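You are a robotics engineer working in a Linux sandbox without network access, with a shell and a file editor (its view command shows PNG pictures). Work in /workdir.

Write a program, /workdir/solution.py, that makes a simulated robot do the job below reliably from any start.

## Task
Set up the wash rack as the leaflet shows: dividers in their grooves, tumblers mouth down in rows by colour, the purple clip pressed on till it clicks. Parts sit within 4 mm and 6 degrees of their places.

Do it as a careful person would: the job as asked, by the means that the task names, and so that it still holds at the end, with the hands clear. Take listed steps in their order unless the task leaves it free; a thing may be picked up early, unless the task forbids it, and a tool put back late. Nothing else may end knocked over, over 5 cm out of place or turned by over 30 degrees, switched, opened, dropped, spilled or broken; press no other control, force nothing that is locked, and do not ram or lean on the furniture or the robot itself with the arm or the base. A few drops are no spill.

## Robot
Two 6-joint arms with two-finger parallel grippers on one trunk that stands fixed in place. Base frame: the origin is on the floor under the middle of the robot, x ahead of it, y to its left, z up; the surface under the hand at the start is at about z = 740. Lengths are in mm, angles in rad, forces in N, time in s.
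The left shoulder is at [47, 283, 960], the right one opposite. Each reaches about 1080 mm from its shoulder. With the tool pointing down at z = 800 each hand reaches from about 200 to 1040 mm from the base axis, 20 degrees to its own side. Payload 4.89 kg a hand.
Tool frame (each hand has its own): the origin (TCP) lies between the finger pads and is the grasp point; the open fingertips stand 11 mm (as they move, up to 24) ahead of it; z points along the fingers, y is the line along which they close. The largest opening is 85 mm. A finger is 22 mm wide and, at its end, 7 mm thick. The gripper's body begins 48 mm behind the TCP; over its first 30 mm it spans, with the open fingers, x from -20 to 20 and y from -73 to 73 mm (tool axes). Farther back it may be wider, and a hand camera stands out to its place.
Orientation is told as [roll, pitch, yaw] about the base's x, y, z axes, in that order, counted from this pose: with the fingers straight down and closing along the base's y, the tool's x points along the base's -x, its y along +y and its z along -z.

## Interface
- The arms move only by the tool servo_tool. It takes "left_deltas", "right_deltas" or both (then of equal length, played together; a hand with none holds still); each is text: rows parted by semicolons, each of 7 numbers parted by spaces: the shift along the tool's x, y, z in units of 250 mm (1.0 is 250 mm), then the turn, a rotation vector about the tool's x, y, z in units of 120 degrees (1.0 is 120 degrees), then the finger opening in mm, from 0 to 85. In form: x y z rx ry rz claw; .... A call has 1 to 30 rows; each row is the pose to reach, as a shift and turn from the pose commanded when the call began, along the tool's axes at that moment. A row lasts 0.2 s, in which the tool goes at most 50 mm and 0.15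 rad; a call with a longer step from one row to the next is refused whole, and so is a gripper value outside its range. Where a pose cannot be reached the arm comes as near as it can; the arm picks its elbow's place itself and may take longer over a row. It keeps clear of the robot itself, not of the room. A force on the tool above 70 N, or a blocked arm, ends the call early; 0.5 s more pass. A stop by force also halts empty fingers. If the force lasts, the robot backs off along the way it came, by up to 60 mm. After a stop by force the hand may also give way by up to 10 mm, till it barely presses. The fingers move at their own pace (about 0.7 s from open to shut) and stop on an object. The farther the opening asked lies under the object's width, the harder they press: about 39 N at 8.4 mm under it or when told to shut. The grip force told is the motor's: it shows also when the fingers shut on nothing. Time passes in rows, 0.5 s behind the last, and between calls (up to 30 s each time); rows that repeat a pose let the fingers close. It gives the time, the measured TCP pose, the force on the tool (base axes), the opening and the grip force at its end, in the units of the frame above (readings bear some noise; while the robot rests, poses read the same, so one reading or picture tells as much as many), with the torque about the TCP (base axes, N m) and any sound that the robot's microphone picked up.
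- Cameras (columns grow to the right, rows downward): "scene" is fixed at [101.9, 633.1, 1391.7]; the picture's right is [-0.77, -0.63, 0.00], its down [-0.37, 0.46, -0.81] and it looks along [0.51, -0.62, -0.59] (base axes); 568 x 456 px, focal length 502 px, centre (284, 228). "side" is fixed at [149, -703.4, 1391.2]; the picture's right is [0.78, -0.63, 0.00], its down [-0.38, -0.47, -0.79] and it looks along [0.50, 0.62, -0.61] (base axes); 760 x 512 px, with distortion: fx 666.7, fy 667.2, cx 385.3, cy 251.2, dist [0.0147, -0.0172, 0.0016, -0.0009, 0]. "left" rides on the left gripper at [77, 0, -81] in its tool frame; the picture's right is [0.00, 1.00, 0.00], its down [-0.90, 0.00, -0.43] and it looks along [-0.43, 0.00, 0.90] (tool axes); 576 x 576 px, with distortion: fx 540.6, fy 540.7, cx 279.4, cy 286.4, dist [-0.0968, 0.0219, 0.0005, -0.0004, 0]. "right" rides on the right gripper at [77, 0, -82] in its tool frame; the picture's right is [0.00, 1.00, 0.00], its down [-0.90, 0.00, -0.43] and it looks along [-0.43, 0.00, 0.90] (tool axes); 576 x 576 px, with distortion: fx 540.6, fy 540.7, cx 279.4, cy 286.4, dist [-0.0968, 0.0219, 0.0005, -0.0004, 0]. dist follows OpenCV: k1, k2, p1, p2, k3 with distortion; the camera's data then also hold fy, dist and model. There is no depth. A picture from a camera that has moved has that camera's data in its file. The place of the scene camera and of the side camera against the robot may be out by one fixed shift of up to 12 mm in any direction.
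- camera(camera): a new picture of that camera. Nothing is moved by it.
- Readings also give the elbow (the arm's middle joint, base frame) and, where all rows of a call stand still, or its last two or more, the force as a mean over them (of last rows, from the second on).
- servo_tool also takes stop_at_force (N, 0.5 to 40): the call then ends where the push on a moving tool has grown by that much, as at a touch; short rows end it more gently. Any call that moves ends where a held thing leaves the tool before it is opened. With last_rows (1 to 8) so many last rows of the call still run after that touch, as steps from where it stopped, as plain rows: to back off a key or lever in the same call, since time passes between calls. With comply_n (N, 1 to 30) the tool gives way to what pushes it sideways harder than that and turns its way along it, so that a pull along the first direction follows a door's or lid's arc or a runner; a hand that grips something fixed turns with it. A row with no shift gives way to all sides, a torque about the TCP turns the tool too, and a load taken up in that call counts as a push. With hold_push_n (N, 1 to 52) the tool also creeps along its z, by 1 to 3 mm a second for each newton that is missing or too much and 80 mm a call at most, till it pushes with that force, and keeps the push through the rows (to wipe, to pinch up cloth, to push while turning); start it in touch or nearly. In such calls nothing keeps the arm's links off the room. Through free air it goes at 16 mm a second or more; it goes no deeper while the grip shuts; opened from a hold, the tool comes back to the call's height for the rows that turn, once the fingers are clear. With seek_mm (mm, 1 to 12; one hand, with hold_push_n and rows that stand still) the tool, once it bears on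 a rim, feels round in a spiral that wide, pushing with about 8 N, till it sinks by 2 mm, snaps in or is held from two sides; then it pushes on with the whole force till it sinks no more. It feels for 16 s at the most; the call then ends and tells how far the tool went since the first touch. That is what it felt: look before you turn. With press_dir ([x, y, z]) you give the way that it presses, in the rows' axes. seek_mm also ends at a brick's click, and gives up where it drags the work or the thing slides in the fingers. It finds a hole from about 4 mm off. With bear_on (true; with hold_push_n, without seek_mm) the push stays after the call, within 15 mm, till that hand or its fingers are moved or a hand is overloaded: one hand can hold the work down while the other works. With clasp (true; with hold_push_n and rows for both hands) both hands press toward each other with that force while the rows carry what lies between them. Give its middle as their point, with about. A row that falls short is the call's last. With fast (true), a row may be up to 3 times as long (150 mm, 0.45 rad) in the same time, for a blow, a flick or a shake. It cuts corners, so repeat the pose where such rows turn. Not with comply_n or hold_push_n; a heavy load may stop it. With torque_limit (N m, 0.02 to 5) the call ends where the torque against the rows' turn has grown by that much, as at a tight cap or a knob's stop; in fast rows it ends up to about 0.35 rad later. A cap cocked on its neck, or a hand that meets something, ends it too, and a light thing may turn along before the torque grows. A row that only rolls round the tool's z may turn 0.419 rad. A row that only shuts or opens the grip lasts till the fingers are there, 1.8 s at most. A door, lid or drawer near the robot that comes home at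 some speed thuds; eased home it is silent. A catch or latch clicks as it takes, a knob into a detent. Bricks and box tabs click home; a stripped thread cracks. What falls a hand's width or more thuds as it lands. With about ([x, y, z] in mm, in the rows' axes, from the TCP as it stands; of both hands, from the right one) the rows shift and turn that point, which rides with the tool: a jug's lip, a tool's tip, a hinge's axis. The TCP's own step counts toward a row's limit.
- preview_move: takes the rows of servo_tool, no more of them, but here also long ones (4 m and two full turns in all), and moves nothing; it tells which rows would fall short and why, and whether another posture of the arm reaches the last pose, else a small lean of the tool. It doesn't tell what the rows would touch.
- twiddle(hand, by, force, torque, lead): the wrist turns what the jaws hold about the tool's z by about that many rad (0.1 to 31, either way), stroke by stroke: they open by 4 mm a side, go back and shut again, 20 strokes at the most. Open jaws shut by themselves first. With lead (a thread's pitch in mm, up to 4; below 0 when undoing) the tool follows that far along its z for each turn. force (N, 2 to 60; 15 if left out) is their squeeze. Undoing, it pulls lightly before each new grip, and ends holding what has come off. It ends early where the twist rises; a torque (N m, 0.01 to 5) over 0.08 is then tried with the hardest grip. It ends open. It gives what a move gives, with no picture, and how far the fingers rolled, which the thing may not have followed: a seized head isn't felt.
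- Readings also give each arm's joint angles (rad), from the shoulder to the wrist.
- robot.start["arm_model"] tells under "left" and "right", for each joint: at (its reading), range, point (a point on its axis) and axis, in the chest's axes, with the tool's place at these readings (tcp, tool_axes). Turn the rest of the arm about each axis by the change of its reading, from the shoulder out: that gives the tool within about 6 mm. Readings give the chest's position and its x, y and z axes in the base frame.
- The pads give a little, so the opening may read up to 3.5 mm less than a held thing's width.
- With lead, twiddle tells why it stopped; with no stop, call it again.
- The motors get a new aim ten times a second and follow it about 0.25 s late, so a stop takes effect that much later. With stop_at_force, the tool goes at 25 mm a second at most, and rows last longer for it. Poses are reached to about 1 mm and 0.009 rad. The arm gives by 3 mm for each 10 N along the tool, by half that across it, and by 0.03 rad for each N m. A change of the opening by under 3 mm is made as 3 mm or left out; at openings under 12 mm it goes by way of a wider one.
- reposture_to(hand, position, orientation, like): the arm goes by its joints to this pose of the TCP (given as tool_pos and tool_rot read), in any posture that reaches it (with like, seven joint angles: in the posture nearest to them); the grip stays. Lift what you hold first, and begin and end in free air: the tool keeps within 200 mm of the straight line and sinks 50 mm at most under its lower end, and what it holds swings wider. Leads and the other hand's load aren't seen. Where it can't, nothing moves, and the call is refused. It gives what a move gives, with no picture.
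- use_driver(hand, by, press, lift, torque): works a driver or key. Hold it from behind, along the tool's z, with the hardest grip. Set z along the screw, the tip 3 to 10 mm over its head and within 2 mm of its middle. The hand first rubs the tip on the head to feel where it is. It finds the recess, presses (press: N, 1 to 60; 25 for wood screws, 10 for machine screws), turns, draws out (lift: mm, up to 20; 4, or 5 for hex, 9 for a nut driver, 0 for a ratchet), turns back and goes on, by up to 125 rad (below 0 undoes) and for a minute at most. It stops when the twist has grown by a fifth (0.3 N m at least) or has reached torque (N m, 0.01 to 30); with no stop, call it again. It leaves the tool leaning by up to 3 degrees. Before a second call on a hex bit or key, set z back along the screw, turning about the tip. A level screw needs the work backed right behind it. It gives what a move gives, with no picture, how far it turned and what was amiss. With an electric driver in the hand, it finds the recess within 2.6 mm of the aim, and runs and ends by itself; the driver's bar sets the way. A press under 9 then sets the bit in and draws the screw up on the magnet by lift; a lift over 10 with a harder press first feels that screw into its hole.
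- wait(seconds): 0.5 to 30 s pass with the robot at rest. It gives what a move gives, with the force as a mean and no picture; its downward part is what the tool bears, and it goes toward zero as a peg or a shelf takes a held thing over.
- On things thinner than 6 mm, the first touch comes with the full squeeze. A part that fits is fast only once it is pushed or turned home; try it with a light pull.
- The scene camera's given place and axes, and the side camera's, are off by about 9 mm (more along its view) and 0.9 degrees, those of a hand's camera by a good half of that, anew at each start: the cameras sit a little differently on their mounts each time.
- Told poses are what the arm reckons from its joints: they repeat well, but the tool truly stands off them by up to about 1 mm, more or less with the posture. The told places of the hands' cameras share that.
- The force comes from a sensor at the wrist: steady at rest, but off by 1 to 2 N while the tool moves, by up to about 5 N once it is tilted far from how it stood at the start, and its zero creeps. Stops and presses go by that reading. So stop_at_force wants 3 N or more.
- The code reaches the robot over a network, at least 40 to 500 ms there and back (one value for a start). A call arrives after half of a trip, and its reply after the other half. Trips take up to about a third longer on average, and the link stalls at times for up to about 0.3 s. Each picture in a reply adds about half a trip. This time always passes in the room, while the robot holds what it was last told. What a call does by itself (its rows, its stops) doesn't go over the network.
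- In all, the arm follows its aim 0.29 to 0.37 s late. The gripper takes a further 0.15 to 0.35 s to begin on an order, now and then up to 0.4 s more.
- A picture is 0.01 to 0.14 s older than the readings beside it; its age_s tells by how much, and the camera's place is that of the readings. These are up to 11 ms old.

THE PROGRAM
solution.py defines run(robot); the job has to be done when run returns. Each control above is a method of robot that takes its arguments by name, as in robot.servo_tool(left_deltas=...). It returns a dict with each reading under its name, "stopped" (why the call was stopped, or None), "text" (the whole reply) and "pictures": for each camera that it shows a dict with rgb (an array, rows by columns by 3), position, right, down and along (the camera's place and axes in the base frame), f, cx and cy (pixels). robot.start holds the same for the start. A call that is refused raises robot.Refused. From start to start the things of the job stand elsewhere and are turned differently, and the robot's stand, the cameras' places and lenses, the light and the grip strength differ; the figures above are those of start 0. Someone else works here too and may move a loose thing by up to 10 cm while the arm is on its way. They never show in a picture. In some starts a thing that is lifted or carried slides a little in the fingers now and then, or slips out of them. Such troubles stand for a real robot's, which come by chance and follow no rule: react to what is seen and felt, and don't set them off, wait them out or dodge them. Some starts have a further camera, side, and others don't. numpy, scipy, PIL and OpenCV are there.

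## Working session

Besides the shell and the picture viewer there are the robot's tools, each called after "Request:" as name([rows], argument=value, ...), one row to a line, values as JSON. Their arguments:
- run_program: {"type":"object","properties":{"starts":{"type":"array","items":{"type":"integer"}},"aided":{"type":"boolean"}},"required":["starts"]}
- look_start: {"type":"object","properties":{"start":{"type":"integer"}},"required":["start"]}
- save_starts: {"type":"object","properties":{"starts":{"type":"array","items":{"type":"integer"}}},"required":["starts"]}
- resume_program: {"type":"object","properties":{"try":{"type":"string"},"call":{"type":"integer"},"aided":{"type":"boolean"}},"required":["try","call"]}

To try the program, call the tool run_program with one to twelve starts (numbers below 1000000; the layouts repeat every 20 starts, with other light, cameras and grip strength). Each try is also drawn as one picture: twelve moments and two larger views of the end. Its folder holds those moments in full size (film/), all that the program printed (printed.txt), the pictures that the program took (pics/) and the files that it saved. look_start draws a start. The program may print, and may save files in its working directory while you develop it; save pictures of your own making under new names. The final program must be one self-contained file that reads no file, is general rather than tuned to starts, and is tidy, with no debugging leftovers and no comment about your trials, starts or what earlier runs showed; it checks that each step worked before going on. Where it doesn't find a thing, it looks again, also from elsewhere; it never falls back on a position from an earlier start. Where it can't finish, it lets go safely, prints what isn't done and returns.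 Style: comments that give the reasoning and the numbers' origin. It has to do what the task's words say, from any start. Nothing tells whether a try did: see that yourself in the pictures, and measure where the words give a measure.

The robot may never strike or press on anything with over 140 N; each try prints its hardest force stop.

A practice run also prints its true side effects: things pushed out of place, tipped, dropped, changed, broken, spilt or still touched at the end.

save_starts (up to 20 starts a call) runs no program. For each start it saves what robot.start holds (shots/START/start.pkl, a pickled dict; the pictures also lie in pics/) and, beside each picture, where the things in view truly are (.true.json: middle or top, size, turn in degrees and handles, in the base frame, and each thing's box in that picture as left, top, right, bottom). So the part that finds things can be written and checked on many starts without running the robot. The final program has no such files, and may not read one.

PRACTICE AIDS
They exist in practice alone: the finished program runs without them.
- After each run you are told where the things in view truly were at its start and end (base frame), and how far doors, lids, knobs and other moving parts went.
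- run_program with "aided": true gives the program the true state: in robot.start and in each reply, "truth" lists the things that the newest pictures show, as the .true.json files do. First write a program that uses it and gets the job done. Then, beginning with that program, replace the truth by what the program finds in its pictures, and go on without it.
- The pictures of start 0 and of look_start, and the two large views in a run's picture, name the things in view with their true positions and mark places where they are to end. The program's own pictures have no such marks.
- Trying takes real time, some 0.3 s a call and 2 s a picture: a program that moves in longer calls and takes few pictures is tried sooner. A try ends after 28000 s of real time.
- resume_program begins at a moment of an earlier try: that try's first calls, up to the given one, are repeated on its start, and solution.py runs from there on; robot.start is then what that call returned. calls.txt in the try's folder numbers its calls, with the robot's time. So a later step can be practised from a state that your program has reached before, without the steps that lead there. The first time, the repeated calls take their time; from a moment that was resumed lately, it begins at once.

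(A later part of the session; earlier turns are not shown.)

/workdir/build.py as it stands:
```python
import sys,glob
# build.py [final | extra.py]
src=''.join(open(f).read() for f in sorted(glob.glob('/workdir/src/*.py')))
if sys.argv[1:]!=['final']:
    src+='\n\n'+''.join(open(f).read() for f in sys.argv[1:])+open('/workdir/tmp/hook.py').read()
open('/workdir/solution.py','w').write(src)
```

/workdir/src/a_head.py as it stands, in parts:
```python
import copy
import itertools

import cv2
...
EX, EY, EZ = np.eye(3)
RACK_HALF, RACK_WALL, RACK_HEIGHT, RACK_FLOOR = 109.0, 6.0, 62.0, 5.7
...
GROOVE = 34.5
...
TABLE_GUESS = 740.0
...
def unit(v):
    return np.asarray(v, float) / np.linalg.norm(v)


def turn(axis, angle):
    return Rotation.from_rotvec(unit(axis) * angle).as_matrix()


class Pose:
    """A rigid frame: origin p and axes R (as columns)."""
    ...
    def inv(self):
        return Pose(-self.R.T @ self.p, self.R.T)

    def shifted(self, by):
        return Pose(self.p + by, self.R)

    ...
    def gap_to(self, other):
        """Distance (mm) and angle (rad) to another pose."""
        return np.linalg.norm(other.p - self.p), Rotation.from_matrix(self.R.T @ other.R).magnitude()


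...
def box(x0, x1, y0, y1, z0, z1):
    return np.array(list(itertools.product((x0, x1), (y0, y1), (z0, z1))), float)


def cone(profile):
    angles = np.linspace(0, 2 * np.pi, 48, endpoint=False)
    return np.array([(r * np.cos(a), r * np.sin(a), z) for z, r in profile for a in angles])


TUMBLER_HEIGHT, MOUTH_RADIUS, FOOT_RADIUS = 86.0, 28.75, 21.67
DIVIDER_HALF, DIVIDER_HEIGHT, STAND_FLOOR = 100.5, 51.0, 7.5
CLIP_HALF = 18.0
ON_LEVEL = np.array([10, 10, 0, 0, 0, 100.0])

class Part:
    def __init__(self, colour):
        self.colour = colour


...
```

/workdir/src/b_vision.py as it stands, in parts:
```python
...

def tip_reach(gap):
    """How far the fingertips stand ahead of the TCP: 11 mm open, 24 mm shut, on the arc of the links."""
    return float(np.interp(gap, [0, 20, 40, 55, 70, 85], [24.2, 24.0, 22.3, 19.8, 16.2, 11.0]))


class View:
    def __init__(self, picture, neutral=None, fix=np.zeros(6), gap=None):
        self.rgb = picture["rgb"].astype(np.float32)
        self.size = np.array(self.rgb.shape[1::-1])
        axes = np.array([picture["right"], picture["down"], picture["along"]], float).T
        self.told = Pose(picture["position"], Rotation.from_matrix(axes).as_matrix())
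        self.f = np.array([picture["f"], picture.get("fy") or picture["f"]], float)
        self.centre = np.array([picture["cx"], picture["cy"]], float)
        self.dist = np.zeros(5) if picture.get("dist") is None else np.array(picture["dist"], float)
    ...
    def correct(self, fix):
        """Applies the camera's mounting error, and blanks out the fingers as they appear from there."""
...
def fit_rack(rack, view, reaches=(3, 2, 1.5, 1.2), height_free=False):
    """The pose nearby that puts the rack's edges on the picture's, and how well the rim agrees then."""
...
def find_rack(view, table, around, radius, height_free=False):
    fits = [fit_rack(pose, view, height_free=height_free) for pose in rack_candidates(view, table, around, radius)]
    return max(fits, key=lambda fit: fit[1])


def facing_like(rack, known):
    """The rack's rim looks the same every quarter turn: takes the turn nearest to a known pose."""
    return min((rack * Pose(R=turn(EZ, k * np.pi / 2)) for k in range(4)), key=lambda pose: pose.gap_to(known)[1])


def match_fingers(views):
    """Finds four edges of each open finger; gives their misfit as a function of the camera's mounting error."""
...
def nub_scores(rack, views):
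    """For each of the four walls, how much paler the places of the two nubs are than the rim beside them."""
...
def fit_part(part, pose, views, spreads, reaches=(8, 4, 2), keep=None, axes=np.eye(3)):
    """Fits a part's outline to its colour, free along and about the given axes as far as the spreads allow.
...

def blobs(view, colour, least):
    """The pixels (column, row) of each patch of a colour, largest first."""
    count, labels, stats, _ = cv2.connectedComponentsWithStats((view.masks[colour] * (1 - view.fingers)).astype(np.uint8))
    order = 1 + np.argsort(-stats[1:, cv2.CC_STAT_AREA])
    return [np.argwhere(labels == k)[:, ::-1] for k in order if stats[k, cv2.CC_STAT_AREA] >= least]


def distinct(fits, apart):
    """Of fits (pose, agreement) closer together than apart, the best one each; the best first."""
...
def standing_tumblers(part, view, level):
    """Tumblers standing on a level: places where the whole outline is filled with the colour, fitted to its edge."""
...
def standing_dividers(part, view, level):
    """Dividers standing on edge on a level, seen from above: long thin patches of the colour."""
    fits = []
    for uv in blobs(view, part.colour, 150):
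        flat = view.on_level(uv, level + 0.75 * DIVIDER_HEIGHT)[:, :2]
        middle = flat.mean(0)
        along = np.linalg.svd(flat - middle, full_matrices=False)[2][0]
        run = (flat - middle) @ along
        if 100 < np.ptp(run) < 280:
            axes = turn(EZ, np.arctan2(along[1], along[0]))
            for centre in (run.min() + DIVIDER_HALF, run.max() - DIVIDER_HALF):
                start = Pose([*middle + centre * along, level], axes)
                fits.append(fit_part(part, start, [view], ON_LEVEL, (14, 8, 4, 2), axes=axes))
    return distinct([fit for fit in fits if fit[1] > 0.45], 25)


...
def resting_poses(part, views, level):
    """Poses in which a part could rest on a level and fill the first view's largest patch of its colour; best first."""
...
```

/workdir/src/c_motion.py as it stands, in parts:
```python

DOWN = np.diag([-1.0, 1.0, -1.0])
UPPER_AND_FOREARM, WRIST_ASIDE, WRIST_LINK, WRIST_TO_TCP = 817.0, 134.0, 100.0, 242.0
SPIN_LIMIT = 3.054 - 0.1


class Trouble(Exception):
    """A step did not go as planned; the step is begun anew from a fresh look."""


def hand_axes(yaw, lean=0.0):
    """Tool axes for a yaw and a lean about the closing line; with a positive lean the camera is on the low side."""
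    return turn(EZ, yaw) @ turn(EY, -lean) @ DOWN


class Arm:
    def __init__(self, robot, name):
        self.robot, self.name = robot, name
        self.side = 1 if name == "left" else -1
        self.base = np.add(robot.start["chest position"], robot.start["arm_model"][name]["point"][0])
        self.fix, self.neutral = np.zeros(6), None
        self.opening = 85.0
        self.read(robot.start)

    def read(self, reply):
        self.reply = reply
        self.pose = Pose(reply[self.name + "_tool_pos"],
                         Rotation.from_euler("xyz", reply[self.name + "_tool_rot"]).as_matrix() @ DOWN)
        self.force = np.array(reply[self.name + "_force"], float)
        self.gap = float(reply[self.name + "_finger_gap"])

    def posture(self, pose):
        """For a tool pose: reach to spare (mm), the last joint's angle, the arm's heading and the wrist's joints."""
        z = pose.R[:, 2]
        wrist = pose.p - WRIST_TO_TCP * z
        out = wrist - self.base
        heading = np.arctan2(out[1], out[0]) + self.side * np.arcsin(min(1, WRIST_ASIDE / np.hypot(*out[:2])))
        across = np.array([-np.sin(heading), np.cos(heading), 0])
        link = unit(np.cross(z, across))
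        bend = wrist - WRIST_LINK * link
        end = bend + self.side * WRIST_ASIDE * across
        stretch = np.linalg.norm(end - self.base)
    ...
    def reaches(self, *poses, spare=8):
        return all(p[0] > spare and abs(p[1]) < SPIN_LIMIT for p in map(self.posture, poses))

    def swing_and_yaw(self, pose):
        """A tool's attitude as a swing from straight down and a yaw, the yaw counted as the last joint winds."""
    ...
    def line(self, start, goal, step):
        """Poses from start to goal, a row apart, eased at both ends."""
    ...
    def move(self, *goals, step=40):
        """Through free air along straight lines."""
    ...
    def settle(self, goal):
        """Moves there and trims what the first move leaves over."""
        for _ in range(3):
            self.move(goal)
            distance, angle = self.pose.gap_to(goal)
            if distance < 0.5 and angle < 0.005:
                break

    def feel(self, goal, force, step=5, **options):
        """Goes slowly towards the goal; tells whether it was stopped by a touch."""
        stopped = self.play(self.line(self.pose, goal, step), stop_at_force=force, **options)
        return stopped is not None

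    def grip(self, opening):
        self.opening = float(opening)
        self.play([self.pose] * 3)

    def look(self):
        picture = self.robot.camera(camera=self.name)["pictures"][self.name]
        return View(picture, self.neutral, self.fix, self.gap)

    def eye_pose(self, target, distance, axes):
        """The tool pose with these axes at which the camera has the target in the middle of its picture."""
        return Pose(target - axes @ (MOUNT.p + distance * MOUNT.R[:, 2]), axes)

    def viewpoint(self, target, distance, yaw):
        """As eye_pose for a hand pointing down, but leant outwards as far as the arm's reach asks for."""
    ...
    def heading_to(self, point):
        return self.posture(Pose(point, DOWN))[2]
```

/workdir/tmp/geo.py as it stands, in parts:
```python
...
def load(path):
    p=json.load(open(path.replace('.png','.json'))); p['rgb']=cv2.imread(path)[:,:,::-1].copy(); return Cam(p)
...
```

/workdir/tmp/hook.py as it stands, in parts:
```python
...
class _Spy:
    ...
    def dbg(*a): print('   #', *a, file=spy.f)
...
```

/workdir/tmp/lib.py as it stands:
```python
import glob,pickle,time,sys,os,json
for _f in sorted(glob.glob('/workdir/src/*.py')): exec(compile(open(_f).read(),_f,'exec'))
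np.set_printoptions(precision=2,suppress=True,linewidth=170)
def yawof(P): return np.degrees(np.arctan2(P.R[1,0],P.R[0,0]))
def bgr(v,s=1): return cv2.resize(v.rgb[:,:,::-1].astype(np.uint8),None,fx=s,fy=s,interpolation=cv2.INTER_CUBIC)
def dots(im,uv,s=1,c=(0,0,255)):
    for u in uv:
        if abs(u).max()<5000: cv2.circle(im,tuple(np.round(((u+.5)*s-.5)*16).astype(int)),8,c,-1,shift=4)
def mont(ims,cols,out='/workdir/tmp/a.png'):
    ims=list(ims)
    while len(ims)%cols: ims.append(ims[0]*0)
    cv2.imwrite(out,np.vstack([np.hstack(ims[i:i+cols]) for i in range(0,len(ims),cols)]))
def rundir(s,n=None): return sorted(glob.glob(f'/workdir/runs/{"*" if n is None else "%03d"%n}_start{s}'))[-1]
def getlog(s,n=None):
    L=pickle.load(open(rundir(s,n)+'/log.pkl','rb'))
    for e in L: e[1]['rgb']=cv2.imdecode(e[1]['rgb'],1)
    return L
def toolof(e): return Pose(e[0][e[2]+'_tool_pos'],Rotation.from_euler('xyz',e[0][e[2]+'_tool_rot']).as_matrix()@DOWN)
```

View /workdir/tmp/a.png

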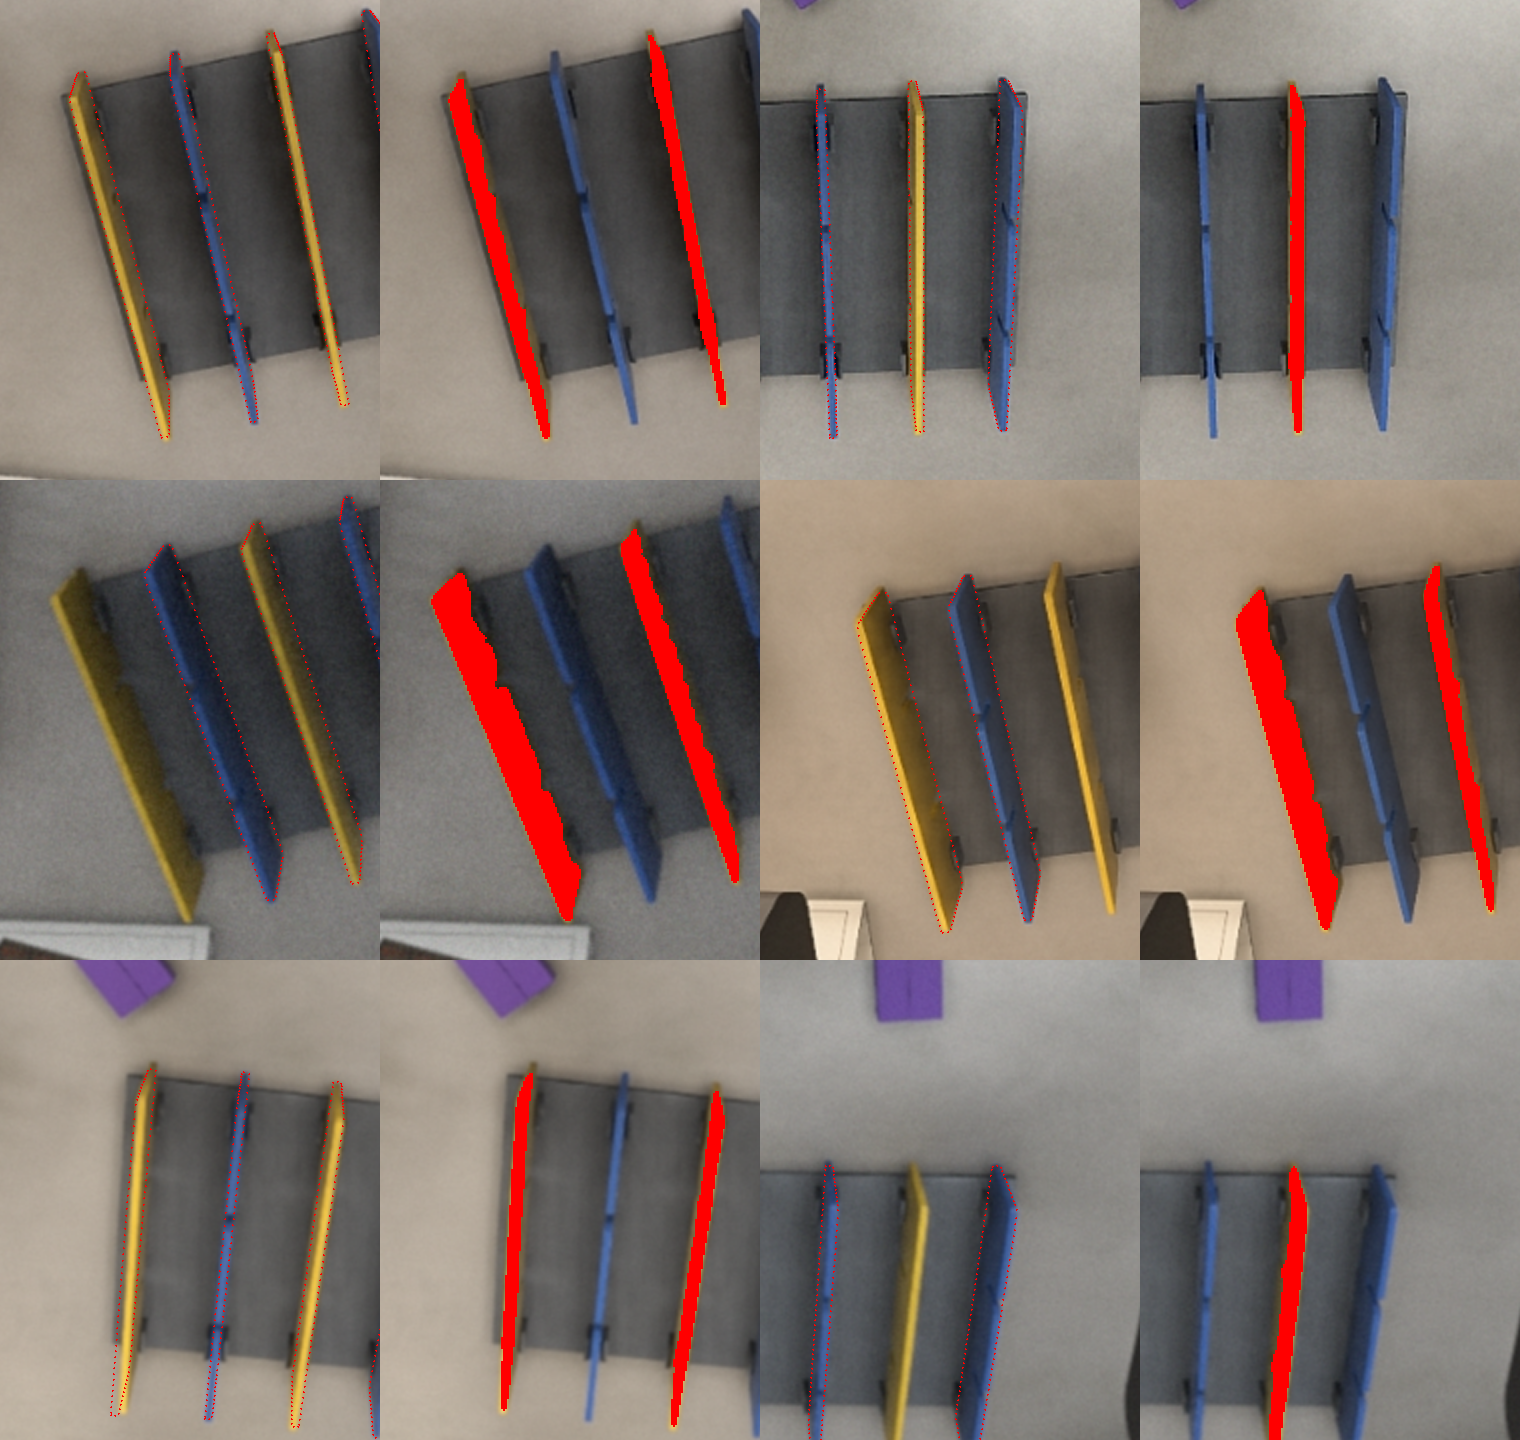

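```bash
cd /workdir; python - <<'E'
s=open('src/b_vision.py').read()
s=s.replace("fits.append(fit_part(part, start, [view], ON_LEVEL, (14, 8, 4, 2), axes=axes))","fits.append(fit_part(part, start, [view], ON_LEVEL, (14, 8, 4, 2), above(40), axes))")
s=s.replace('''def blobs(''','''def above(height):
    return lambda points: points[:, 2] > height


def blobs(''')
open('src/b_vision.py','w').write(s)

a=open('src/a_head.py').read()
i=a.index('class Part:')
a=a[:i]+'''DOWN = np.diag([-1.0, 1.0, -1.0])


def hand_axes(yaw, lean=0.0):
    """Tool axes for a yaw and a lean about the closing line; with a positive lean the camera is on the low side."""
    return turn(EZ, yaw) @ turn(EY, -lean) @ DOWN


def tip_reach(gap):
    """How far the fingertips stand ahead of the TCP: 11 mm open, 24 mm shut, on the arc of the links."""
    return float(np.interp(gap, [0, 20, 40, 55, 70, 85], [24.2, 24.0, 22.3, 19.8, 16.2, 11.0]))


def spins(count):
    return [Pose(R=turn(EZ, 2 * np.pi * k / count)) for k in range(count)]


class Part:
    def __init__(self, colour):
        self.colour = colour

    def tips_at(self, point, axes):
        """The tool pose (in the part's frame) with the middle of the fingertips' ends at a point, shut on the part."""
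        return Pose(point - tip_reach(self.width) * axes[:, 2], axes)


class Tumbler(Part):
    """Origin in the middle of the mouth, z towards the foot."""
    solid = [cone([(0, MOUTH_RADIUS), (76, 22.65), (TUMBLER_HEIGHT, FOOT_RADIUS)])]
    spacing, width, wide_open, let_go = 2.5, 47.0, 72.0, 53.0
    attitudes = [turn(EY, np.pi / 2 + np.arctan(6.1 / 76)), turn(EY, np.pi)]
    symmetry = spins(24)

    def grasps(self, pose):
        result = []
        for lean, spin in itertools.product(np.radians([0, -10, 10, -20, 20, -28, 28, -36]), self.symmetry):
            axes = hand_axes(0, lean)
            pad = (TUMBLER_HEIGHT - 26 + 11 * (np.cos(lean) + abs(np.sin(lean)))) * EZ
            result.append(spin * self.tips_at(pad + 11 * axes[:, 2], axes))
        return result


class Divider(Part):
    """Origin in the middle of the lower edge, x along it, z up."""
    solid = [np.vstack([box(cut - DIVIDER_HALF, DIVIDER_HALF - cut, -2, 2, rise, DIVIDER_HEIGHT - rise)
                        for cut, rise in ((0, 3), (3, 0))])]
    spacing, width, wide_open, let_go = 1.5, 4.0, 30.0, 20.0
    attitudes = [turn(EX, np.pi / 2)]
    symmetry = spins(2)

    def grasps(self, pose):
        return [spin * self.tips_at((DIVIDER_HEIGHT - 26) * EZ, DOWN) for spin in self.symmetry]


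class Clip(Part):
    """Origin at the bottom of the slot, y along the slot, z towards the back."""
    solid = [np.vstack([box(-6, 6, -18.7, 18.7, 0, 17.2), box(-5.2, 5.2, -19.5, 19.5, 0, 17.2),
                        box(-5.2, 5.2, -18.7, 18.7, 0, CLIP_HALF)]),
             *(np.vstack([box(3.25, 6.7, -20, 20, -15.8, 0), box(5.5, 6.7, -20, 20, -CLIP_HALF, 0)]) * [side, 1, 1]
               for side in (-1, 1))]
    spacing, width, wide_open, let_go = 1.0, 39.5, 60.0, 50.0
    attitudes = [np.eye(3), turn(EY, np.pi / 2), turn(EX, np.pi / 2), turn(EY, np.pi)]
    symmetry = spins(2)

    def grasps(self, pose):
        result = []
        up = pose.R[2]
        for lean, spin in itertools.product(np.radians(np.arange(-90, 91, 7.5)), self.symmetry):
            axes = spin.R @ hand_axes(0, lean)
            if up[2] > 0.9 and abs(lean) < 0.8:
                pad = (2 + 11 * (np.cos(lean) + abs(np.sin(lean)))) * EZ
                result.append(self.tips_at(pad + 11 * axes[:, 2], axes))
            elif abs(up[0]) > 0.9 and axes[:, 2] @ up < -0.4:
                edge = axes[:, 0] * np.sign(axes[:, 0] @ up + 1e-6)
                corner = -5 * up + min(15, 2 + 8.7 * abs(edge[2]) / max(edge @ up, 0.1)) * EZ
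                result.append(self.tips_at(corner + 11 * edge, axes))
        return result


'''
open('src/a_head.py','w').write(a)
s=open('src/b_vision.py').read()
i=s.index('def tip_reach'); j=s.index('class View')
open('src/b_vision.py','w').write(s[:i]+s[j:])

c=open('src/c_motion.py').read()
c=c.replace("DOWN = np.diag([-1.0, 1.0, -1.0])\n","").lstrip('\n')
i=c.index('def hand_axes'); j=c.index('class Arm')
c=c[:i]+'''@functools.lru_cache
def hand_points(opening):
    """The hand as points in the tool frame, and the room to leave around each."""
    inner, tip = opening / 2, tip_reach(opening)
    boxes = [((63, -15, -115), (98, 15, -83), 5), ((-55, -20, -120), (-30, 20, -82), 5),
             ((-20, -45, -100), (20, 45, -48), 3), ((-30, -30, -190), (30, 30, -100), 10)]
    for side in (-1, 1):
        boxes += [((-11, side * inner, tip - 6), (11, side * (inner + 7), tip), 0),
                  ((-11, side * inner, tip - 38), (11, side * (inner + 12), tip - 6), 0),
                  ((-20, side * inner, -80), (20, side * (inner / 2 + 52), tip - 44), 2)]
    points = [(*point, pad) for low, high, pad in boxes
              for point in itertools.product(*(np.linspace(a, b, 2 + int(abs(b - a) / 15)) for a, b in zip(low, high)))]
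    return np.array(points)[:, :3], np.array(points)[:, 3]


class Block:
    """An obstacle: an upright prism over a rounded rectangle."""

    def __init__(self, pose, half, radius, height):
        self.back, self.half, self.radius, self.height = pose.inv(), np.array(half), radius, height

    def distance(self, points):
        local = self.back(points)
        side = np.abs(local[:, :2]) - self.half
        aside = np.linalg.norm(side.clip(0), axis=1) + side.max(1).clip(None, 0) - self.radius
        over = local[:, 2] - self.height
        return np.hypot(aside.clip(0), over.clip(0)) + np.maximum(aside, over).clip(None, 0)


'''+c[j:]
c=c.replace('''        return View(picture, self.neutral, self.fix, self.gap)
''','''        view = View(picture, self.neutral, self.fix, self.gap)
        if anchored:
            view.told = view.told.shifted(self.pose.p - view.tool.p)
            view.correct(self.fix)
        return view
''').replace("def look(self):","def look(self, anchored=True):")
c=c.replace("        self.opening = 85.0\n","        self.opening, self.table, self.load = 85.0, TABLE_GUESS, np.zeros((0, 3))\n")
c+='''

    def travel(self, goal):
        """Up to where hand and load clear all that stands on the table, across, and down to the goal."""
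        points = np.vstack([hand_points(round(self.opening))[0], self.load])
        hanging = max(-(points @ pose.R[2]).min() for pose in [self.pose, *self.line(self.pose, goal, 100)])
        safe = self.table + CLEAR_HEIGHT + hanging
        stops = [Pose([*pose.p[:2], safe], pose.R) for pose in (self.pose, goal) if pose.p[2] < safe]
        self.move(*stops, goal)

    def strain(self, pose, opening, blocks):
        """How awkward a working pose is; infinite where it is out of reach or the hand would touch something."""
        if not self.reaches(pose, pose.shifted(110 * EZ)):
            return np.inf
        _, spin, heading, joints = self.posture(pose)
        points, pads = hand_points(opening)
        points, pads = np.vstack([pose(points), joints]), np.r_[pads, 65, 65, 65]
        room = np.array([(block.distance(points) - pads).min() for block in blocks])
        if (points[:, 2] - pads).min() < self.table or room.min(initial=1) < 1:
            return np.inf
        z = pose.R[:, 2]
        inward = max(0, -z[0] * np.cos(heading) - z[1] * np.sin(heading))
        return np.inf if inward > 0.45 else (spin / np.pi) ** 2 + 6 * (1 + z[2]) + 4 * inward + 3 * np.exp(-room / 4).sum()

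    def plan(self, part, pose, goals, blocks, lift=0):
        """The grasp and the goal with which a part is most easily taken and set down; None if there is no way."""
        picks = sorted(((self.strain(pose * grasp, part.wide_open, blocks), grasp) for grasp in part.grasps(pose)),
                       key=lambda pick: pick[0])
        least, best = np.inf, None
        for cost, grasp in picks:
            if cost >= least:
                break
            for goal in goals:
                total = cost + self.strain((goal * grasp).shifted(lift * EZ), part.let_go, blocks)
                if total < least:
                    least, best = total, (grasp, goal, total)
        return best
'''
c=c.replace("SPIN_LIMIT = 3.054 - 0.1\n","SPIN_LIMIT = 3.054 - 0.1\nCLEAR_HEIGHT = 108.0\n")
open('src/c_motion.py','w').write(c+'\n\n')
a=open('src/a_head.py').read().replace("import copy\n","import copy\nimport functools\n")
open('src/a_head.py','w').write(a)
E
cat > src/d_job.py <<'E'
CELL = 69.3
SLOTS = ([("blue", Pose((0, y, RACK_FLOOR))) for y in (-GROOVE, GROOVE)]
         + [("yellow", Pose((x, 0, RACK_FLOOR), turn(EZ, np.pi / 2))) for x in (-GROOVE, GROOVE)])
CLIP_HOME = Pose((RACK_HALF - RACK_WALL / 2, 0, RACK_HEIGHT))
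ROWS = (("red", -CELL), ("green", 0.0), ("orange", CELL))


class Job:
    def __init__(self, robot):
        self.robot = robot
        self.left, self.right = Arm(robot, "left"), Arm(robot, "right")
        self.rack = None
        self.stand, self.tumblers, self.placed = [], [], []

    def park(self, arm):
        arm.travel(Pose((450, 500 * arm.side, 1100), DOWN))

    def blocks(self, but=None):
        standing = [pose for _, pose in self.tumblers if pose is not but] + [self.rack * cell for cell in self.placed]
        return ([Block(self.rack, (RACK_HALF, RACK_HALF), 0, RACK_HEIGHT)] + self.stand
                + [Block(pose, (0, 0), 24, TUMBLER_HEIGHT) for pose in standing])

    def survey(self):
        left, right = self.left, self.right
        right.travel(Pose((530, -330, 1220), DOWN))
        view = right.look()
        right.neutral, right.fix = view.neutral, match_fingers([view])[0]
        self.park(right)
        left.travel(Pose((580, 60, 1220), DOWN))
        view = left.look()
        left.neutral, left.fix = view.neutral, match_fingers([view])[0]
        view.correct(left.fix)
        self.rack, agree = find_rack(view, left.table, (720, 40), 220, True)
        left.travel(left.viewpoint(self.rack(30 * EZ), 400, 0))
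        self.rack, agree = find_rack(left.look(), left.table, self.rack.p, 90, True)
        dbg('rack', self.rack.p, agree)
        views = self.calibrate(left)
        scores = nub_scores(self.rack, views)
        dbg('nubs', scores)
        self.rack = self.rack * spins(4)[scores.argmax()]
        self.park(left)
        self.calibrate(right)
        self.find_tumblers()
        self.park(right)

    def calibrate(self, arm):
        heading, views = arm.heading_to(self.rack.p), []
        for distance, yaw in ((350, 0), (330, 1.4), (220, 0.5), (330, -1.4)):
            arm.travel(arm.viewpoint(self.rack(30 * EZ), distance, heading + yaw))
            views.append(arm.look(anchored=False))
        found = calibrate(views, self.rack)
        if found is None:
            raise Trouble("the camera could not be calibrated on the rack")
        arm.fix, self.rack = found
        arm.table = self.rack.p[2]
        dbg('cal', arm.name, arm.fix, self.rack.p)
        return views

    def see_rack(self, arm, yaw=None):
        """Looks at the rack from above and renews its pose; gives the picture."""
        for distance, swing in ((330, 0), (430, 0), (330, 0), (400, 0.8), (400, -0.8), (330, 0)):
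            heading = arm.heading_to(self.rack.p)
            prior = Pose([*self.rack.p[:2], arm.table], self.rack.R)
            pose = arm.viewpoint(prior(30 * EZ), distance, (heading if yaw is None else yaw) + swing)
            arm.travel(pose or arm.viewpoint(prior(30 * EZ), distance, heading + swing))
            view = arm.look()
            rack, agree = fit_rack(prior, view)
            if agree < 0.8:
                rack, agree = max((rack, agree), find_rack(view, arm.table, prior.p, 130), key=lambda fit: fit[1])
            dbg('see_rack', rack.p, np.degrees(np.arctan2(rack.R[1, 0], rack.R[0, 0])), agree)
            if agree > 0.6:
                self.rack = facing_like(rack, prior)
                if self.rack.gap_to(prior)[0] < 25:
                    return view
        raise Trouble("the rack was not found")

    def find_tumblers(self):
        arm, fits = self.right, []
        for y in (-170, -330):
            arm.travel(Pose((self.rack.p[0] - 170, self.rack.p[1] + y, 1200), DOWN))
            view = arm.look()
            for colour, _ in ROWS:
                for pose, agree in standing_tumblers(Tumbler(colour), view, arm.table):
                    if np.abs(self.rack.inv()(pose.p)[:2]).max() > RACK_HALF:
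                        pose.colour = colour
                        fits.append((pose, agree))
        self.tumblers = [(pose.colour, pose) for pose, _ in distinct(fits, 45)]
        dbg('tumblers', [(c, p.p[:2].round()) for c, p in self.tumblers])

    def take(self, arm, part, pose, grasp, rise):
        """Goes down onto a part from just above it, grips it and lifts it; gives its pose in the tool frame."""
        target = pose * grasp
        arm.settle(target.shifted(rise * EZ))
        if arm.feel(target, 5):
            arm.move(target.shifted(60 * EZ))
            raise Trouble("the open hand touched something")
        arm.grip(0)
        if not part.width - 3.6 < arm.gap < part.width + 3:
            arm.grip(part.wide_open)
            arm.move(target.shifted(60 * EZ))
            raise Trouble("the part is not between the fingers")
        held = arm.pose.inv() * pose
        held.p[1] = grasp.inv().p[1]
        arm.load = held(np.vstack(part.solid))
        arm.look()
        arm.move(target.shifted(30 * EZ), step=12)
        return held

    def release(self, arm, part):
        arm.grip(part.let_go)
        arm.load = np.zeros((0, 3))
        arm.move(arm.pose.shifted(45 * EZ), step=15)

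    def in_hand(self, arm, part, held, view):
        pose, agree = fit_part(part, view.tool * held, [view], [6, 0.5, 6, 10, 150, 10], axes=view.tool.R)
        seen = view.tool.inv() * pose
        dbg('in hand', seen.p - held.p, np.degrees(Rotation.from_matrix(seen.R @ held.R.T).as_rotvec()), agree)
        return seen

    def set_divider(self, colour, slot):
        arm, part = self.left, Divider(colour)
        arm.opening = part.wide_open
        arm.travel(Pose((self.rack.p[0] - 130, self.rack.p[1] + 260, 1150), DOWN))
        fits = standing_dividers(part, arm.look(), arm.table + STAND_FLOOR)
        fits = [pose for pose, _ in fits if np.abs(self.rack.inv()(pose.p)[:2]).max() > RACK_HALF]
        if not fits:
            raise Trouble(f"no {colour} divider in sight")
        pose = fits[0]
        grasp, goal, _ = arm.plan(part, pose, [self.rack * slot * spin for spin in part.symmetry], [])
        slot = self.rack.inv() * goal
        target = pose * grasp
        arm.travel(Pose(target([40, 0, -160]), target.R))
        pose, agree = fit_part(part, pose, [arm.look()], [10, 10, 1, 0, 0, 100], keep=above(40), axes=pose.R)
        dbg('divider', pose.p, agree)
        if agree < 0.6:
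            raise Trouble("the divider is not where it was")
        self.stand.append(Block(pose.shifted(-STAND_FLOOR * EZ), (DIVIDER_HALF, 28), 0, 25))
        arm.move((pose * grasp).shifted(60 * EZ))
        held = self.take(arm, part, pose, grasp, 35)
        place = self.rack * slot * held.inv()
        self.see_rack(arm, arm.swing_and_yaw(place)[3])
        place = self.rack * slot * held.inv()
        arm.travel(place.shifted(70 * EZ))
        arm.settle(place.shifted(62 * EZ))
        arm.look()
        touched = arm.feel(place.shifted(-2 * EZ), 6, 4)
        dbg('seat', touched, arm.pose.p - place.p)
        self.release(arm, part)
        view = self.see_rack(arm)
        pose, agree = fit_part(part, self.rack * slot, [view], [3, 3, 3, 0, 0, 0], (3, 2), above(40), self.rack.R)
        dbg('placed', self.rack.inv()(pose.p), agree)

    def see_clip(self, part):
        arm = self.left
        arm.travel(Pose((self.rack.p[0] - 200, self.rack.p[1] + 230, 1150), DOWN))
        fits = resting_poses(part, [arm.look()], arm.table)
        if not fits:
            raise Trouble("no clip in sight")
        spot, views = fits[0][0].p, []
        for yaw in (-0.8, 0.8):
            arm.travel(arm.eye_pose(spot, 215, hand_axes(arm.heading_to(spot) + yaw, 0.25)))
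            views.append(arm.look())
        fits = resting_poses(part, views, arm.table)
        dbg('clip', [(p.p.round(1), p.R[:, 2].round(2), round(a, 2)) for p, a in fits[:4]])
        return fits[0][0]

    def set_clip(self):
        arm, part = self.left, Clip("purple")
        arm.opening = part.wide_open
        pose = self.see_clip(part)
        homes = [self.rack * CLIP_HOME * spin for spin in part.symmetry]
        plan = arm.plan(part, pose, homes, self.blocks(), 6)
        if plan is None or plan[2] > 8:
            options = []
            for spin in spins(24):
                turned = Pose(pose.p, spin.R @ pose.R)
                later = arm.plan(part, turned, homes, self.blocks(), 6)
                first = later and arm.plan(part, pose, [turned], self.blocks(), 0.1)
                if first:
                    options.append((later[2] + 0.3 * first[2], first))
            dbg('turn', plan and plan[2], [round(o[0], 1) for o in options])
            cost, (grasp, turned, _) = min(options, key=lambda option: option[0])
            arm.travel((pose * grasp).shifted(40 * EZ))
            held = self.take(arm, part, pose, grasp, 15)
            place = turned * held.inv()
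            arm.move(place.shifted(30 * EZ))
            arm.settle(place.shifted(8 * EZ))
            arm.feel(place.shifted(-0.5 * EZ), 4, 2)
            self.release(arm, part)
            arm.opening = part.wide_open
            pose = self.see_clip(part)
            plan = arm.plan(part, pose, homes, self.blocks(), 6)
        grasp, goal, cost = plan
        dbg('plan', cost, (pose * grasp).R[:, 2], (goal * grasp).R[:, 2])
        home = self.rack.inv() * goal
        arm.travel((pose * grasp).shifted(35 * EZ))
        pose2, agree = fit_part(part, pose, [arm.look()], [5, 5, 1, 0, 0, 50], (5, 3, 1.5))
        dbg('clip again', pose2.p - pose.p, agree)
        held = self.take(arm, part, pose2, grasp, 15)
        self.see_rack(arm)
        place = self.rack * home * held.inv()
        arm.travel(place.shifted(45 * EZ))
        view = arm.look()
        held = self.in_hand(arm, part, held, view)
        rack, agree = fit_rack(self.rack, view, (2, 1.5, 1.2))
        dbg('rack close', self.rack.inv()(rack.p), agree)
        place = self.rack * home * held.inv()
        arm.settle(place.shifted(27 * EZ))
        arm.look()
        touched = arm.feel(place.shifted(6 * EZ), 8, 2)
        dbg('seat', touched, arm.pose.p - place.p)
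        arm.look()
        self.release(arm, part)
        arm.grip(0)
        top = self.rack(CLIP_HOME(CLIP_HALF * EZ))
        out = unit((top - arm.base) * [1, 1, 0])
        poses = [Pose(top - 24.2 * axes[:, 2], axes) for lean in np.radians([0, 8, 16, 24]) for spin in spins(4)
                 for axes in [turn(np.cross(out, EZ), lean) @ self.rack.R @ spin.R @ DOWN]]
        press = min(poses, key=lambda pose: arm.strain(pose, 0, self.blocks()))
        arm.travel(press.shifted(25 * EZ))
        arm.settle(press.shifted(20 * EZ))
        arm.feel(press.shifted(-15 * EZ), 38, 2)
        dbg('pressed', arm.pose.p - press.p)
        arm.move(press.shifted(40 * EZ))
        arm.opening = 85
        view = self.see_rack(arm)
        pose, agree = fit_part(part, self.rack * home, [view], [3, 3, 3, 0, 0, 0], (3, 2), above(0), self.rack.R)
        dbg('placed', self.rack.inv()(pose.p), agree)

    def set_tumbler(self, colour, cell):
        arm, part = self.right, Tumbler(colour)
        arm.opening = part.wide_open
        self.find_tumblers()
        goals = [self.rack * cell * spin for spin in part.symmetry]
        plans = [(plan, pose) for own, pose in self.tumblers if own == colour
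                 for plan in [arm.plan(part, pose, goals, self.blocks(pose))] if plan]
        if not plans:
            raise Trouble(f"no {colour} tumbler within reach")
        (grasp, goal, cost), pose = min(plans, key=lambda item: item[0][2])
        dbg('plan', cost, (pose * grasp).R[:, 2], (goal * grasp).R[:, 2])
        cell = self.rack.inv() * goal
        arm.travel((pose * grasp).shifted(60 * EZ))
        pose2, agree = fit_part(part, pose, [arm.look()], [10, 10, 1, 0, 0, 0])
        dbg('tumbler again', pose2.p - pose.p, agree)
        if agree < 0.6:
            raise Trouble("the tumbler is not where it was")
        held = self.take(arm, part, pose2, grasp, 32)
        place = self.rack * cell * held.inv()
        self.see_rack(arm, arm.swing_and_yaw(place)[3])
        place = self.rack * cell * held.inv()
        arm.travel(place.shifted(100 * EZ))
        view = arm.look()
        held = self.in_hand(arm, part, held, view)
        place = self.rack * cell * held.inv()
        arm.settle(place.shifted(85 * EZ))
        touched = arm.feel(place.shifted(-2 * EZ), 4)
        dbg('seat', touched, arm.pose.p - place.p)
        self.release(arm, part)
        self.placed.append(cell)
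        view = self.see_rack(arm)
        pose, agree = fit_part(part, self.rack * cell, [view], [5, 5, 0, 0, 0, 0], (5, 3, 2), above(70), self.rack.R)
        dbg('placed', self.rack.inv()(pose.p), agree)


def run(robot):
    job = Job(robot)
    job.survey()
    for colour, slot in SLOTS:
        job.set_divider(colour, slot)
    job.set_clip()
    job.park(job.left)
    for colour, x in ROWS:
        for y in (-CELL, 0, CELL):
            job.set_tumbler(colour, Pose((x - 1.3 * (x > 0 and y == 0), y, RACK_FLOOR)))
    job.park(job.right)
E
python build.py; cd tmp; python - <<'E'
from lib import *
d=pickle.load(open('/workdir/shots/0/start.pkl','rb'))
class Rb: start=d
A=Arm(Rb,'left'); P=Clip('purple')
rack=Pose((680,20,740),turn(EZ,-.7))
bl=[Block(rack,(109,109),0,62)]
for yaw in range(0,360,30):
    pose=Pose((535,260,746.7),turn(EZ,np.radians(yaw))@P.attitudes[1])
    t=time.time(); pl=A.plan(P,pose,[rack*CLIP_HOME*s for s in P.symmetry],bl,6)
    print(yaw,pl and (round(pl[2],1),(pose*pl[0]).R[:,2],(pl[1]*pl[0]).R[:,2],(pose*pl[0]).R[2,0]),round(time.time()-t,2))
A=Arm(Rb,'right'); P=Tumbler('red')
for x in (680,837):
  rack=Pose((x,70,740),turn(EZ,-.3)); bl=[Block(rack,(109,109),0,62)]
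  t=time.time(); pose=Pose((600,-300,740)); pl=A.plan(P,pose,[rack*Pose((69,69,5.7))*s for s in P.symmetry],bl); print(pl and (round(pl[2],1),(pose*pl[0]).R[:,2],(pl[1]*pl[0]).R[:,2]),round(time.time()-t,2))
E
```

```text
0 None 0.01
30 (np.float64(8.7), array([-0.43, -0.25, -0.87]), array([ 0.66, -0.56, -0.5 ]), np.float64(-0.5)) 0.01
60 (np.float64(8.0), array([-0.25, -0.43, -0.87]), array([ 0.66, -0.56, -0.5 ]), np.float64(-0.5)) 0.01
90 (np.float64(6.3), array([-0.  , -0.71, -0.71]), array([ 0.54, -0.46, -0.71]), np.float64(0.7071067811865474)) 0.01
120 (np.float64(5.3), array([ 0.43, -0.75, -0.5 ]), array([ 0.38, -0.32, -0.87]), np.float64(0.8660254037844386)) 0.01
150 (np.float64(5.9), array([ 0.53, -0.3 , -0.79]), array([ 0.61, -0.51, -0.61]), np.float64(-0.6087614290087203)) 0.01
180 (np.float64(5.9), array([ 0.61,  0.  , -0.79]), array([ 0.61, -0.51, -0.61]), np.float64(-0.6087614290087203)) 0.0
210 (np.float64(5.7), array([ 0.75,  0.43, -0.5 ]), array([ 0.38, -0.32, -0.87]), np.float64(0.8660254037844388)) 0.01
240 (np.float64(5.3), array([ 0.43,  0.75, -0.5 ]), array([ 0.38, -0.32, -0.87]), np.float64(0.8660254037844385)) 0.01
270 (np.float64(6.4), array([ 0.  ,  0.71, -0.71]), array([ 0.54, -0.46, -0.71]), np.float64(0.7071067811865474)) 0.01
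300 (np.float64(9.3), array([-0.25,  0.43, -0.87]), array([ 0.66, -0.56, -0.5 ]), np.float64(-0.5)) 0.01
330 None 0.01
(np.float64(0.9), array([ 0.,  0., -1.]), array([ 0.,  0., -1.])) 0.39
(np.float64(4.2), array([ 0.15, -0.57, -0.81]), array([ 0.31,  0.5 , -0.81])) 0.27
```

Request:
run_program(starts=[0])

```text
start 0: the program ran to its end; ended at 75 s after 41 calls; force stops 0; side effects: none; picture: runs/010_start0/film.png
truly, at the start (base frame, mm): 
truly, at the end (base frame, mm): 
Traceback (most recent call last):
  File "solution.py", line 1097, in run
    try: _run(spy)
         ~~~~^^^^^
  File "solution.py", line 1064, in run
    job.set_divider(colour, slot)
    ~~~~~~~~~~~~~~~^^^^^^^^^^^^^^
  File "solution.py", line 936, in set_divider
    self.see_rack(arm, arm.swing_and_yaw(place)[3])
    ~~~~~~~~~~~~~^^^^^^^^^^^^^^^^^^^^^^^^^^^^^^^^^^
  File "solution.py", line 860, in see_rack
    arm.travel(pose or arm.viewpoint(prior(30 * EZ), distance, heading + swing))
    ~~~~~~~~~~^^^^^^^^^^^^^^^^^^^^^^^^^^^^^^^^^^^^^^^^^^^^^^^^^^^^^^^^^^^^^^^^^^
  File "solution.py", line 765, in travel
    self.move(*stops, goal)
    ~~~~~~~~~^^^^^^^^^^^^^^
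  File "solution.py", line 713, in move
    raise Trouble(f"{self.name} hand: {stopped}")
<run_path>.Trouble: left hand: stopped in row 9 (left hand): the held thing left the tool; the commanded pose is now the measured one
```

```bash
cd /workdir; cut -c1-330 runs/010_start0/trace.txt | head -60; cat > tmp/p.py <<'E'
from lib import *
# p.py start run idx... : montage of logged pictures
s,n=int(sys.argv[1]),int(sys.argv[2]); L=getlog(s,n)
ids=[int(a) for a in sys.argv[3:]]
cols=3 if len(ids) in (3,5,6,9) else min(4,len(ids)); sz=576 if cols<=2 else 480 if cols==3 else 400
ims=[]
for i in ids:
    im=cv2.resize(L[i][1]['rgb'][:,:,::-1].copy(),(sz,sz),interpolation=cv2.INTER_AREA); cv2.putText(im,str(i),(5,22),0,.7,(0,0,255),2); ims.append(im)
mont(ims,cols)
E
cd tmp; python p.py 0 10 -3 -2 -1
```

```text
1 2.4 servo r [530.2, -329.7, 1219.9] [0.0, 0.0, -0.002] F [0.4, 0.3, -0.8] gap 85.0 0.0  
2 PIC 0 right
3 5.4 servo r [450.5, -500.8, 1099.9] [0.0, 0.0, -0.002] F [-0.1, 0.3, -0.1] gap 85.0 0.1  
4 7.9 servo l [579.4, 59.9, 1219.8] [0.0, -0.002, 0.0] F [-0.1, 0.1, -0.3] gap 85.0 0.0  
5 PIC 1 left
6 11.0 servo l [534.9, 23.0, 1049.0] [0.0, -0.002, 0.0] F [0.3, -0.3, 0.0] gap 85.0 0.0  
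7 PIC 2 left
   # rack [629.72  21.77 739.48] 0.908
8 13.5 servo l [562.5, 51.6, 1003.7] [-0.002, 0.002, -0.419] F [0.5, -0.3, 0.1] gap 85.0 0.1  
9 PIC 3 left
10 17.3 servo l [594.1, -32.6, 986.1] [0.002, 0.0, 0.989] F [0.3, -0.4, 0.0] gap 85.0 0.1  
11 PIC 4 left
12 20.4 servo l [612.0, 20.4, 886.3] [0.002, 0.0, 0.082] F [0.5, 0.0, -0.1] gap 85.0 0.0  
13 PIC 5 left
14 24.8 servo l [645.6, 85.2, 985.8] [0.004, -0.007, -1.813] F [0.2, -0.3, -0.6] gap 85.0 0.1  
15 PIC 6 left
   # cal left [-0.42  3.77  0.69  1.37 -7.58 -4.63] [628.17  19.55 739.64]
   # nubs [0.39 0.1  0.41 2.12]
16 30.0 servo l [450.9, 499.9, 1102.6] [0.005, 0.002, -0.003] F [0.9, 0.0, -0.7] gap 85.0 0.1  
17 33.9 servo r [559.8, -13.4, 1004.0] [-0.003, -0.002, 0.478] F [-0.1, -0.1, -0.3] gap 85.0 0.1  
18 PIC 7 right
19 37.6 servo r [647.2, -42.8, 986.0] [0.004, -0.004, 1.869] F [-0.4, 0.2, 0.2] gap 85.0 0.2  
20 PIC 8 right
21 40.6 servo r [618.5, 4.7, 886.2] [0.0, 0.0, 0.969] F [-0.2, -0.2, 0.1] gap 85.0 0.1  
22 PIC 9 right
23 45.1 servo r [589.0, 72.0, 986.5] [-0.002, -0.004, -0.923] F [-0.1, -0.5, -0.8] gap 85.0 0.0  
24 PIC 10 right
   # cal right [-3.96  5.14 -4.23 -1.01  8.28  0.62] [629.42  19.3  739.67]
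25 49.2 servo r [458.4, -150.7, 1198.6] [0.005, -0.002, -0.007] F [-0.2, 0.7, -0.2] gap 85.0 0.1  
26 PIC 11 right
27 51.9 servo r [459.6, -310.7, 1200.7] [-0.002, 0.0, 0.003] F [-0.3, 0.9, -0.5] gap 85.0 0.1  
28 PIC 12 right
   # tumblers [('red', array([ 492., -306.])), ('red', array([ 606., -301.])), ('green', array([ 527., -219.])), ('green', array([ 640., -220.])), ('green', array([ 760., -304.])), ('orange', array([ 761., -204.])), ('red', array([ 497., -407.])), ('orange', array([ 657., -407.])), ('orange', array([ 761., -424.]))]
29 54.8 servo r [449.2, -499.9, 1100.1] [-0.002, 0.002, 0.003] F [0.4, 0.5, 0.0] gap 85.0 0.1  
30 57.3 servo l [499.8, 279.2, 1149.7] [0.002, -0.004, -0.004] F [0.6, -0.5, -0.1] gap 29.7 0.1  
31 PIC 13 left
32 60.3 servo l [650.9, 292.2, 956.2] [-0.001, 0.002, 0.23] F [0.1, -0.5, 0.5] gap 29.7 0.1  
33 PIC 14 left
   # divider [691.7  300.4  747.33] 0.8807017543859649
34 62.6 servo l [691.6, 299.7, 856.5] [-0.001, 0.002, 0.23] F [-0.4, -0.3, 0.4] gap 29.7 0.1  
35 63.9 servo l [691.5, 301.0, 831.3] [-0.001, 0.002, 0.23] F [0.6, -0.7, 0.7] gap 29.7 0.0  
36 65.1 servo l [691.8, 300.2, 831.1] [0.0, -0.003, 0.225] F [0.0, 0.0, -0.3] gap 29.7 0.0  
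37 67.6 servo l [691.9, 300.4, 797.1] [0.0, -0.003, 0.225] F [-0.2, -0.7, 0.4] gap 29.7 0.2 {'stop_at_force': 5} 
38 69.7 servo l [691.9, 300.4, 797.0] [0.0, -0.003, 0.225] F [0.0, -0.6, 0.3] gap 3.8 34.9  
39 PIC 15 left
40 72.0 servo l [691.9, 300.1, 826.3] [0.004, 0.007, 0.234] F [-0.3, -0.9, -0.7] gap 3.8 35.7  
41 74.4 servo l [639.3, 185.3, 942.8] [0.007, 0.002, -0.337] F [0.2, -0.8, -0.5] gap 0.0 31.8  ['stopped in row 9 (left hand): the held thing left the tool; the commanded pose is now the measured one']
Traceback (most recent call last):
  File "solution.py", line 1097, in run
    try: _run(spy)
         ~~~~^^^^^
  File "solution.py", line 1064, in run
    job.set_divider(colour, slot)
    ~~~~~~~~~~~~~~~^^^^^^^^^^^^^^
  File "solution.py", line 936, in set_divider
    self.see_rack(arm, arm.swing_and_yaw(place)[3])
    ~~~~~~~~~~~~~^^^^^^^^^^^^^^^^^^^^^^^^^^^^^^^^^^
  File "solution.py", line 860, in see_rack
    arm.travel(pose or arm.viewpoint(prior(30 * EZ), distance, heading + swing))
    ~~~~~~~~~~^^^^^^^^^^^^^^^^^^^^^^^^^^^^^^^^^^^^^^^^^^^^^^^^^^^^^^^^^^^^^^^^^^
```

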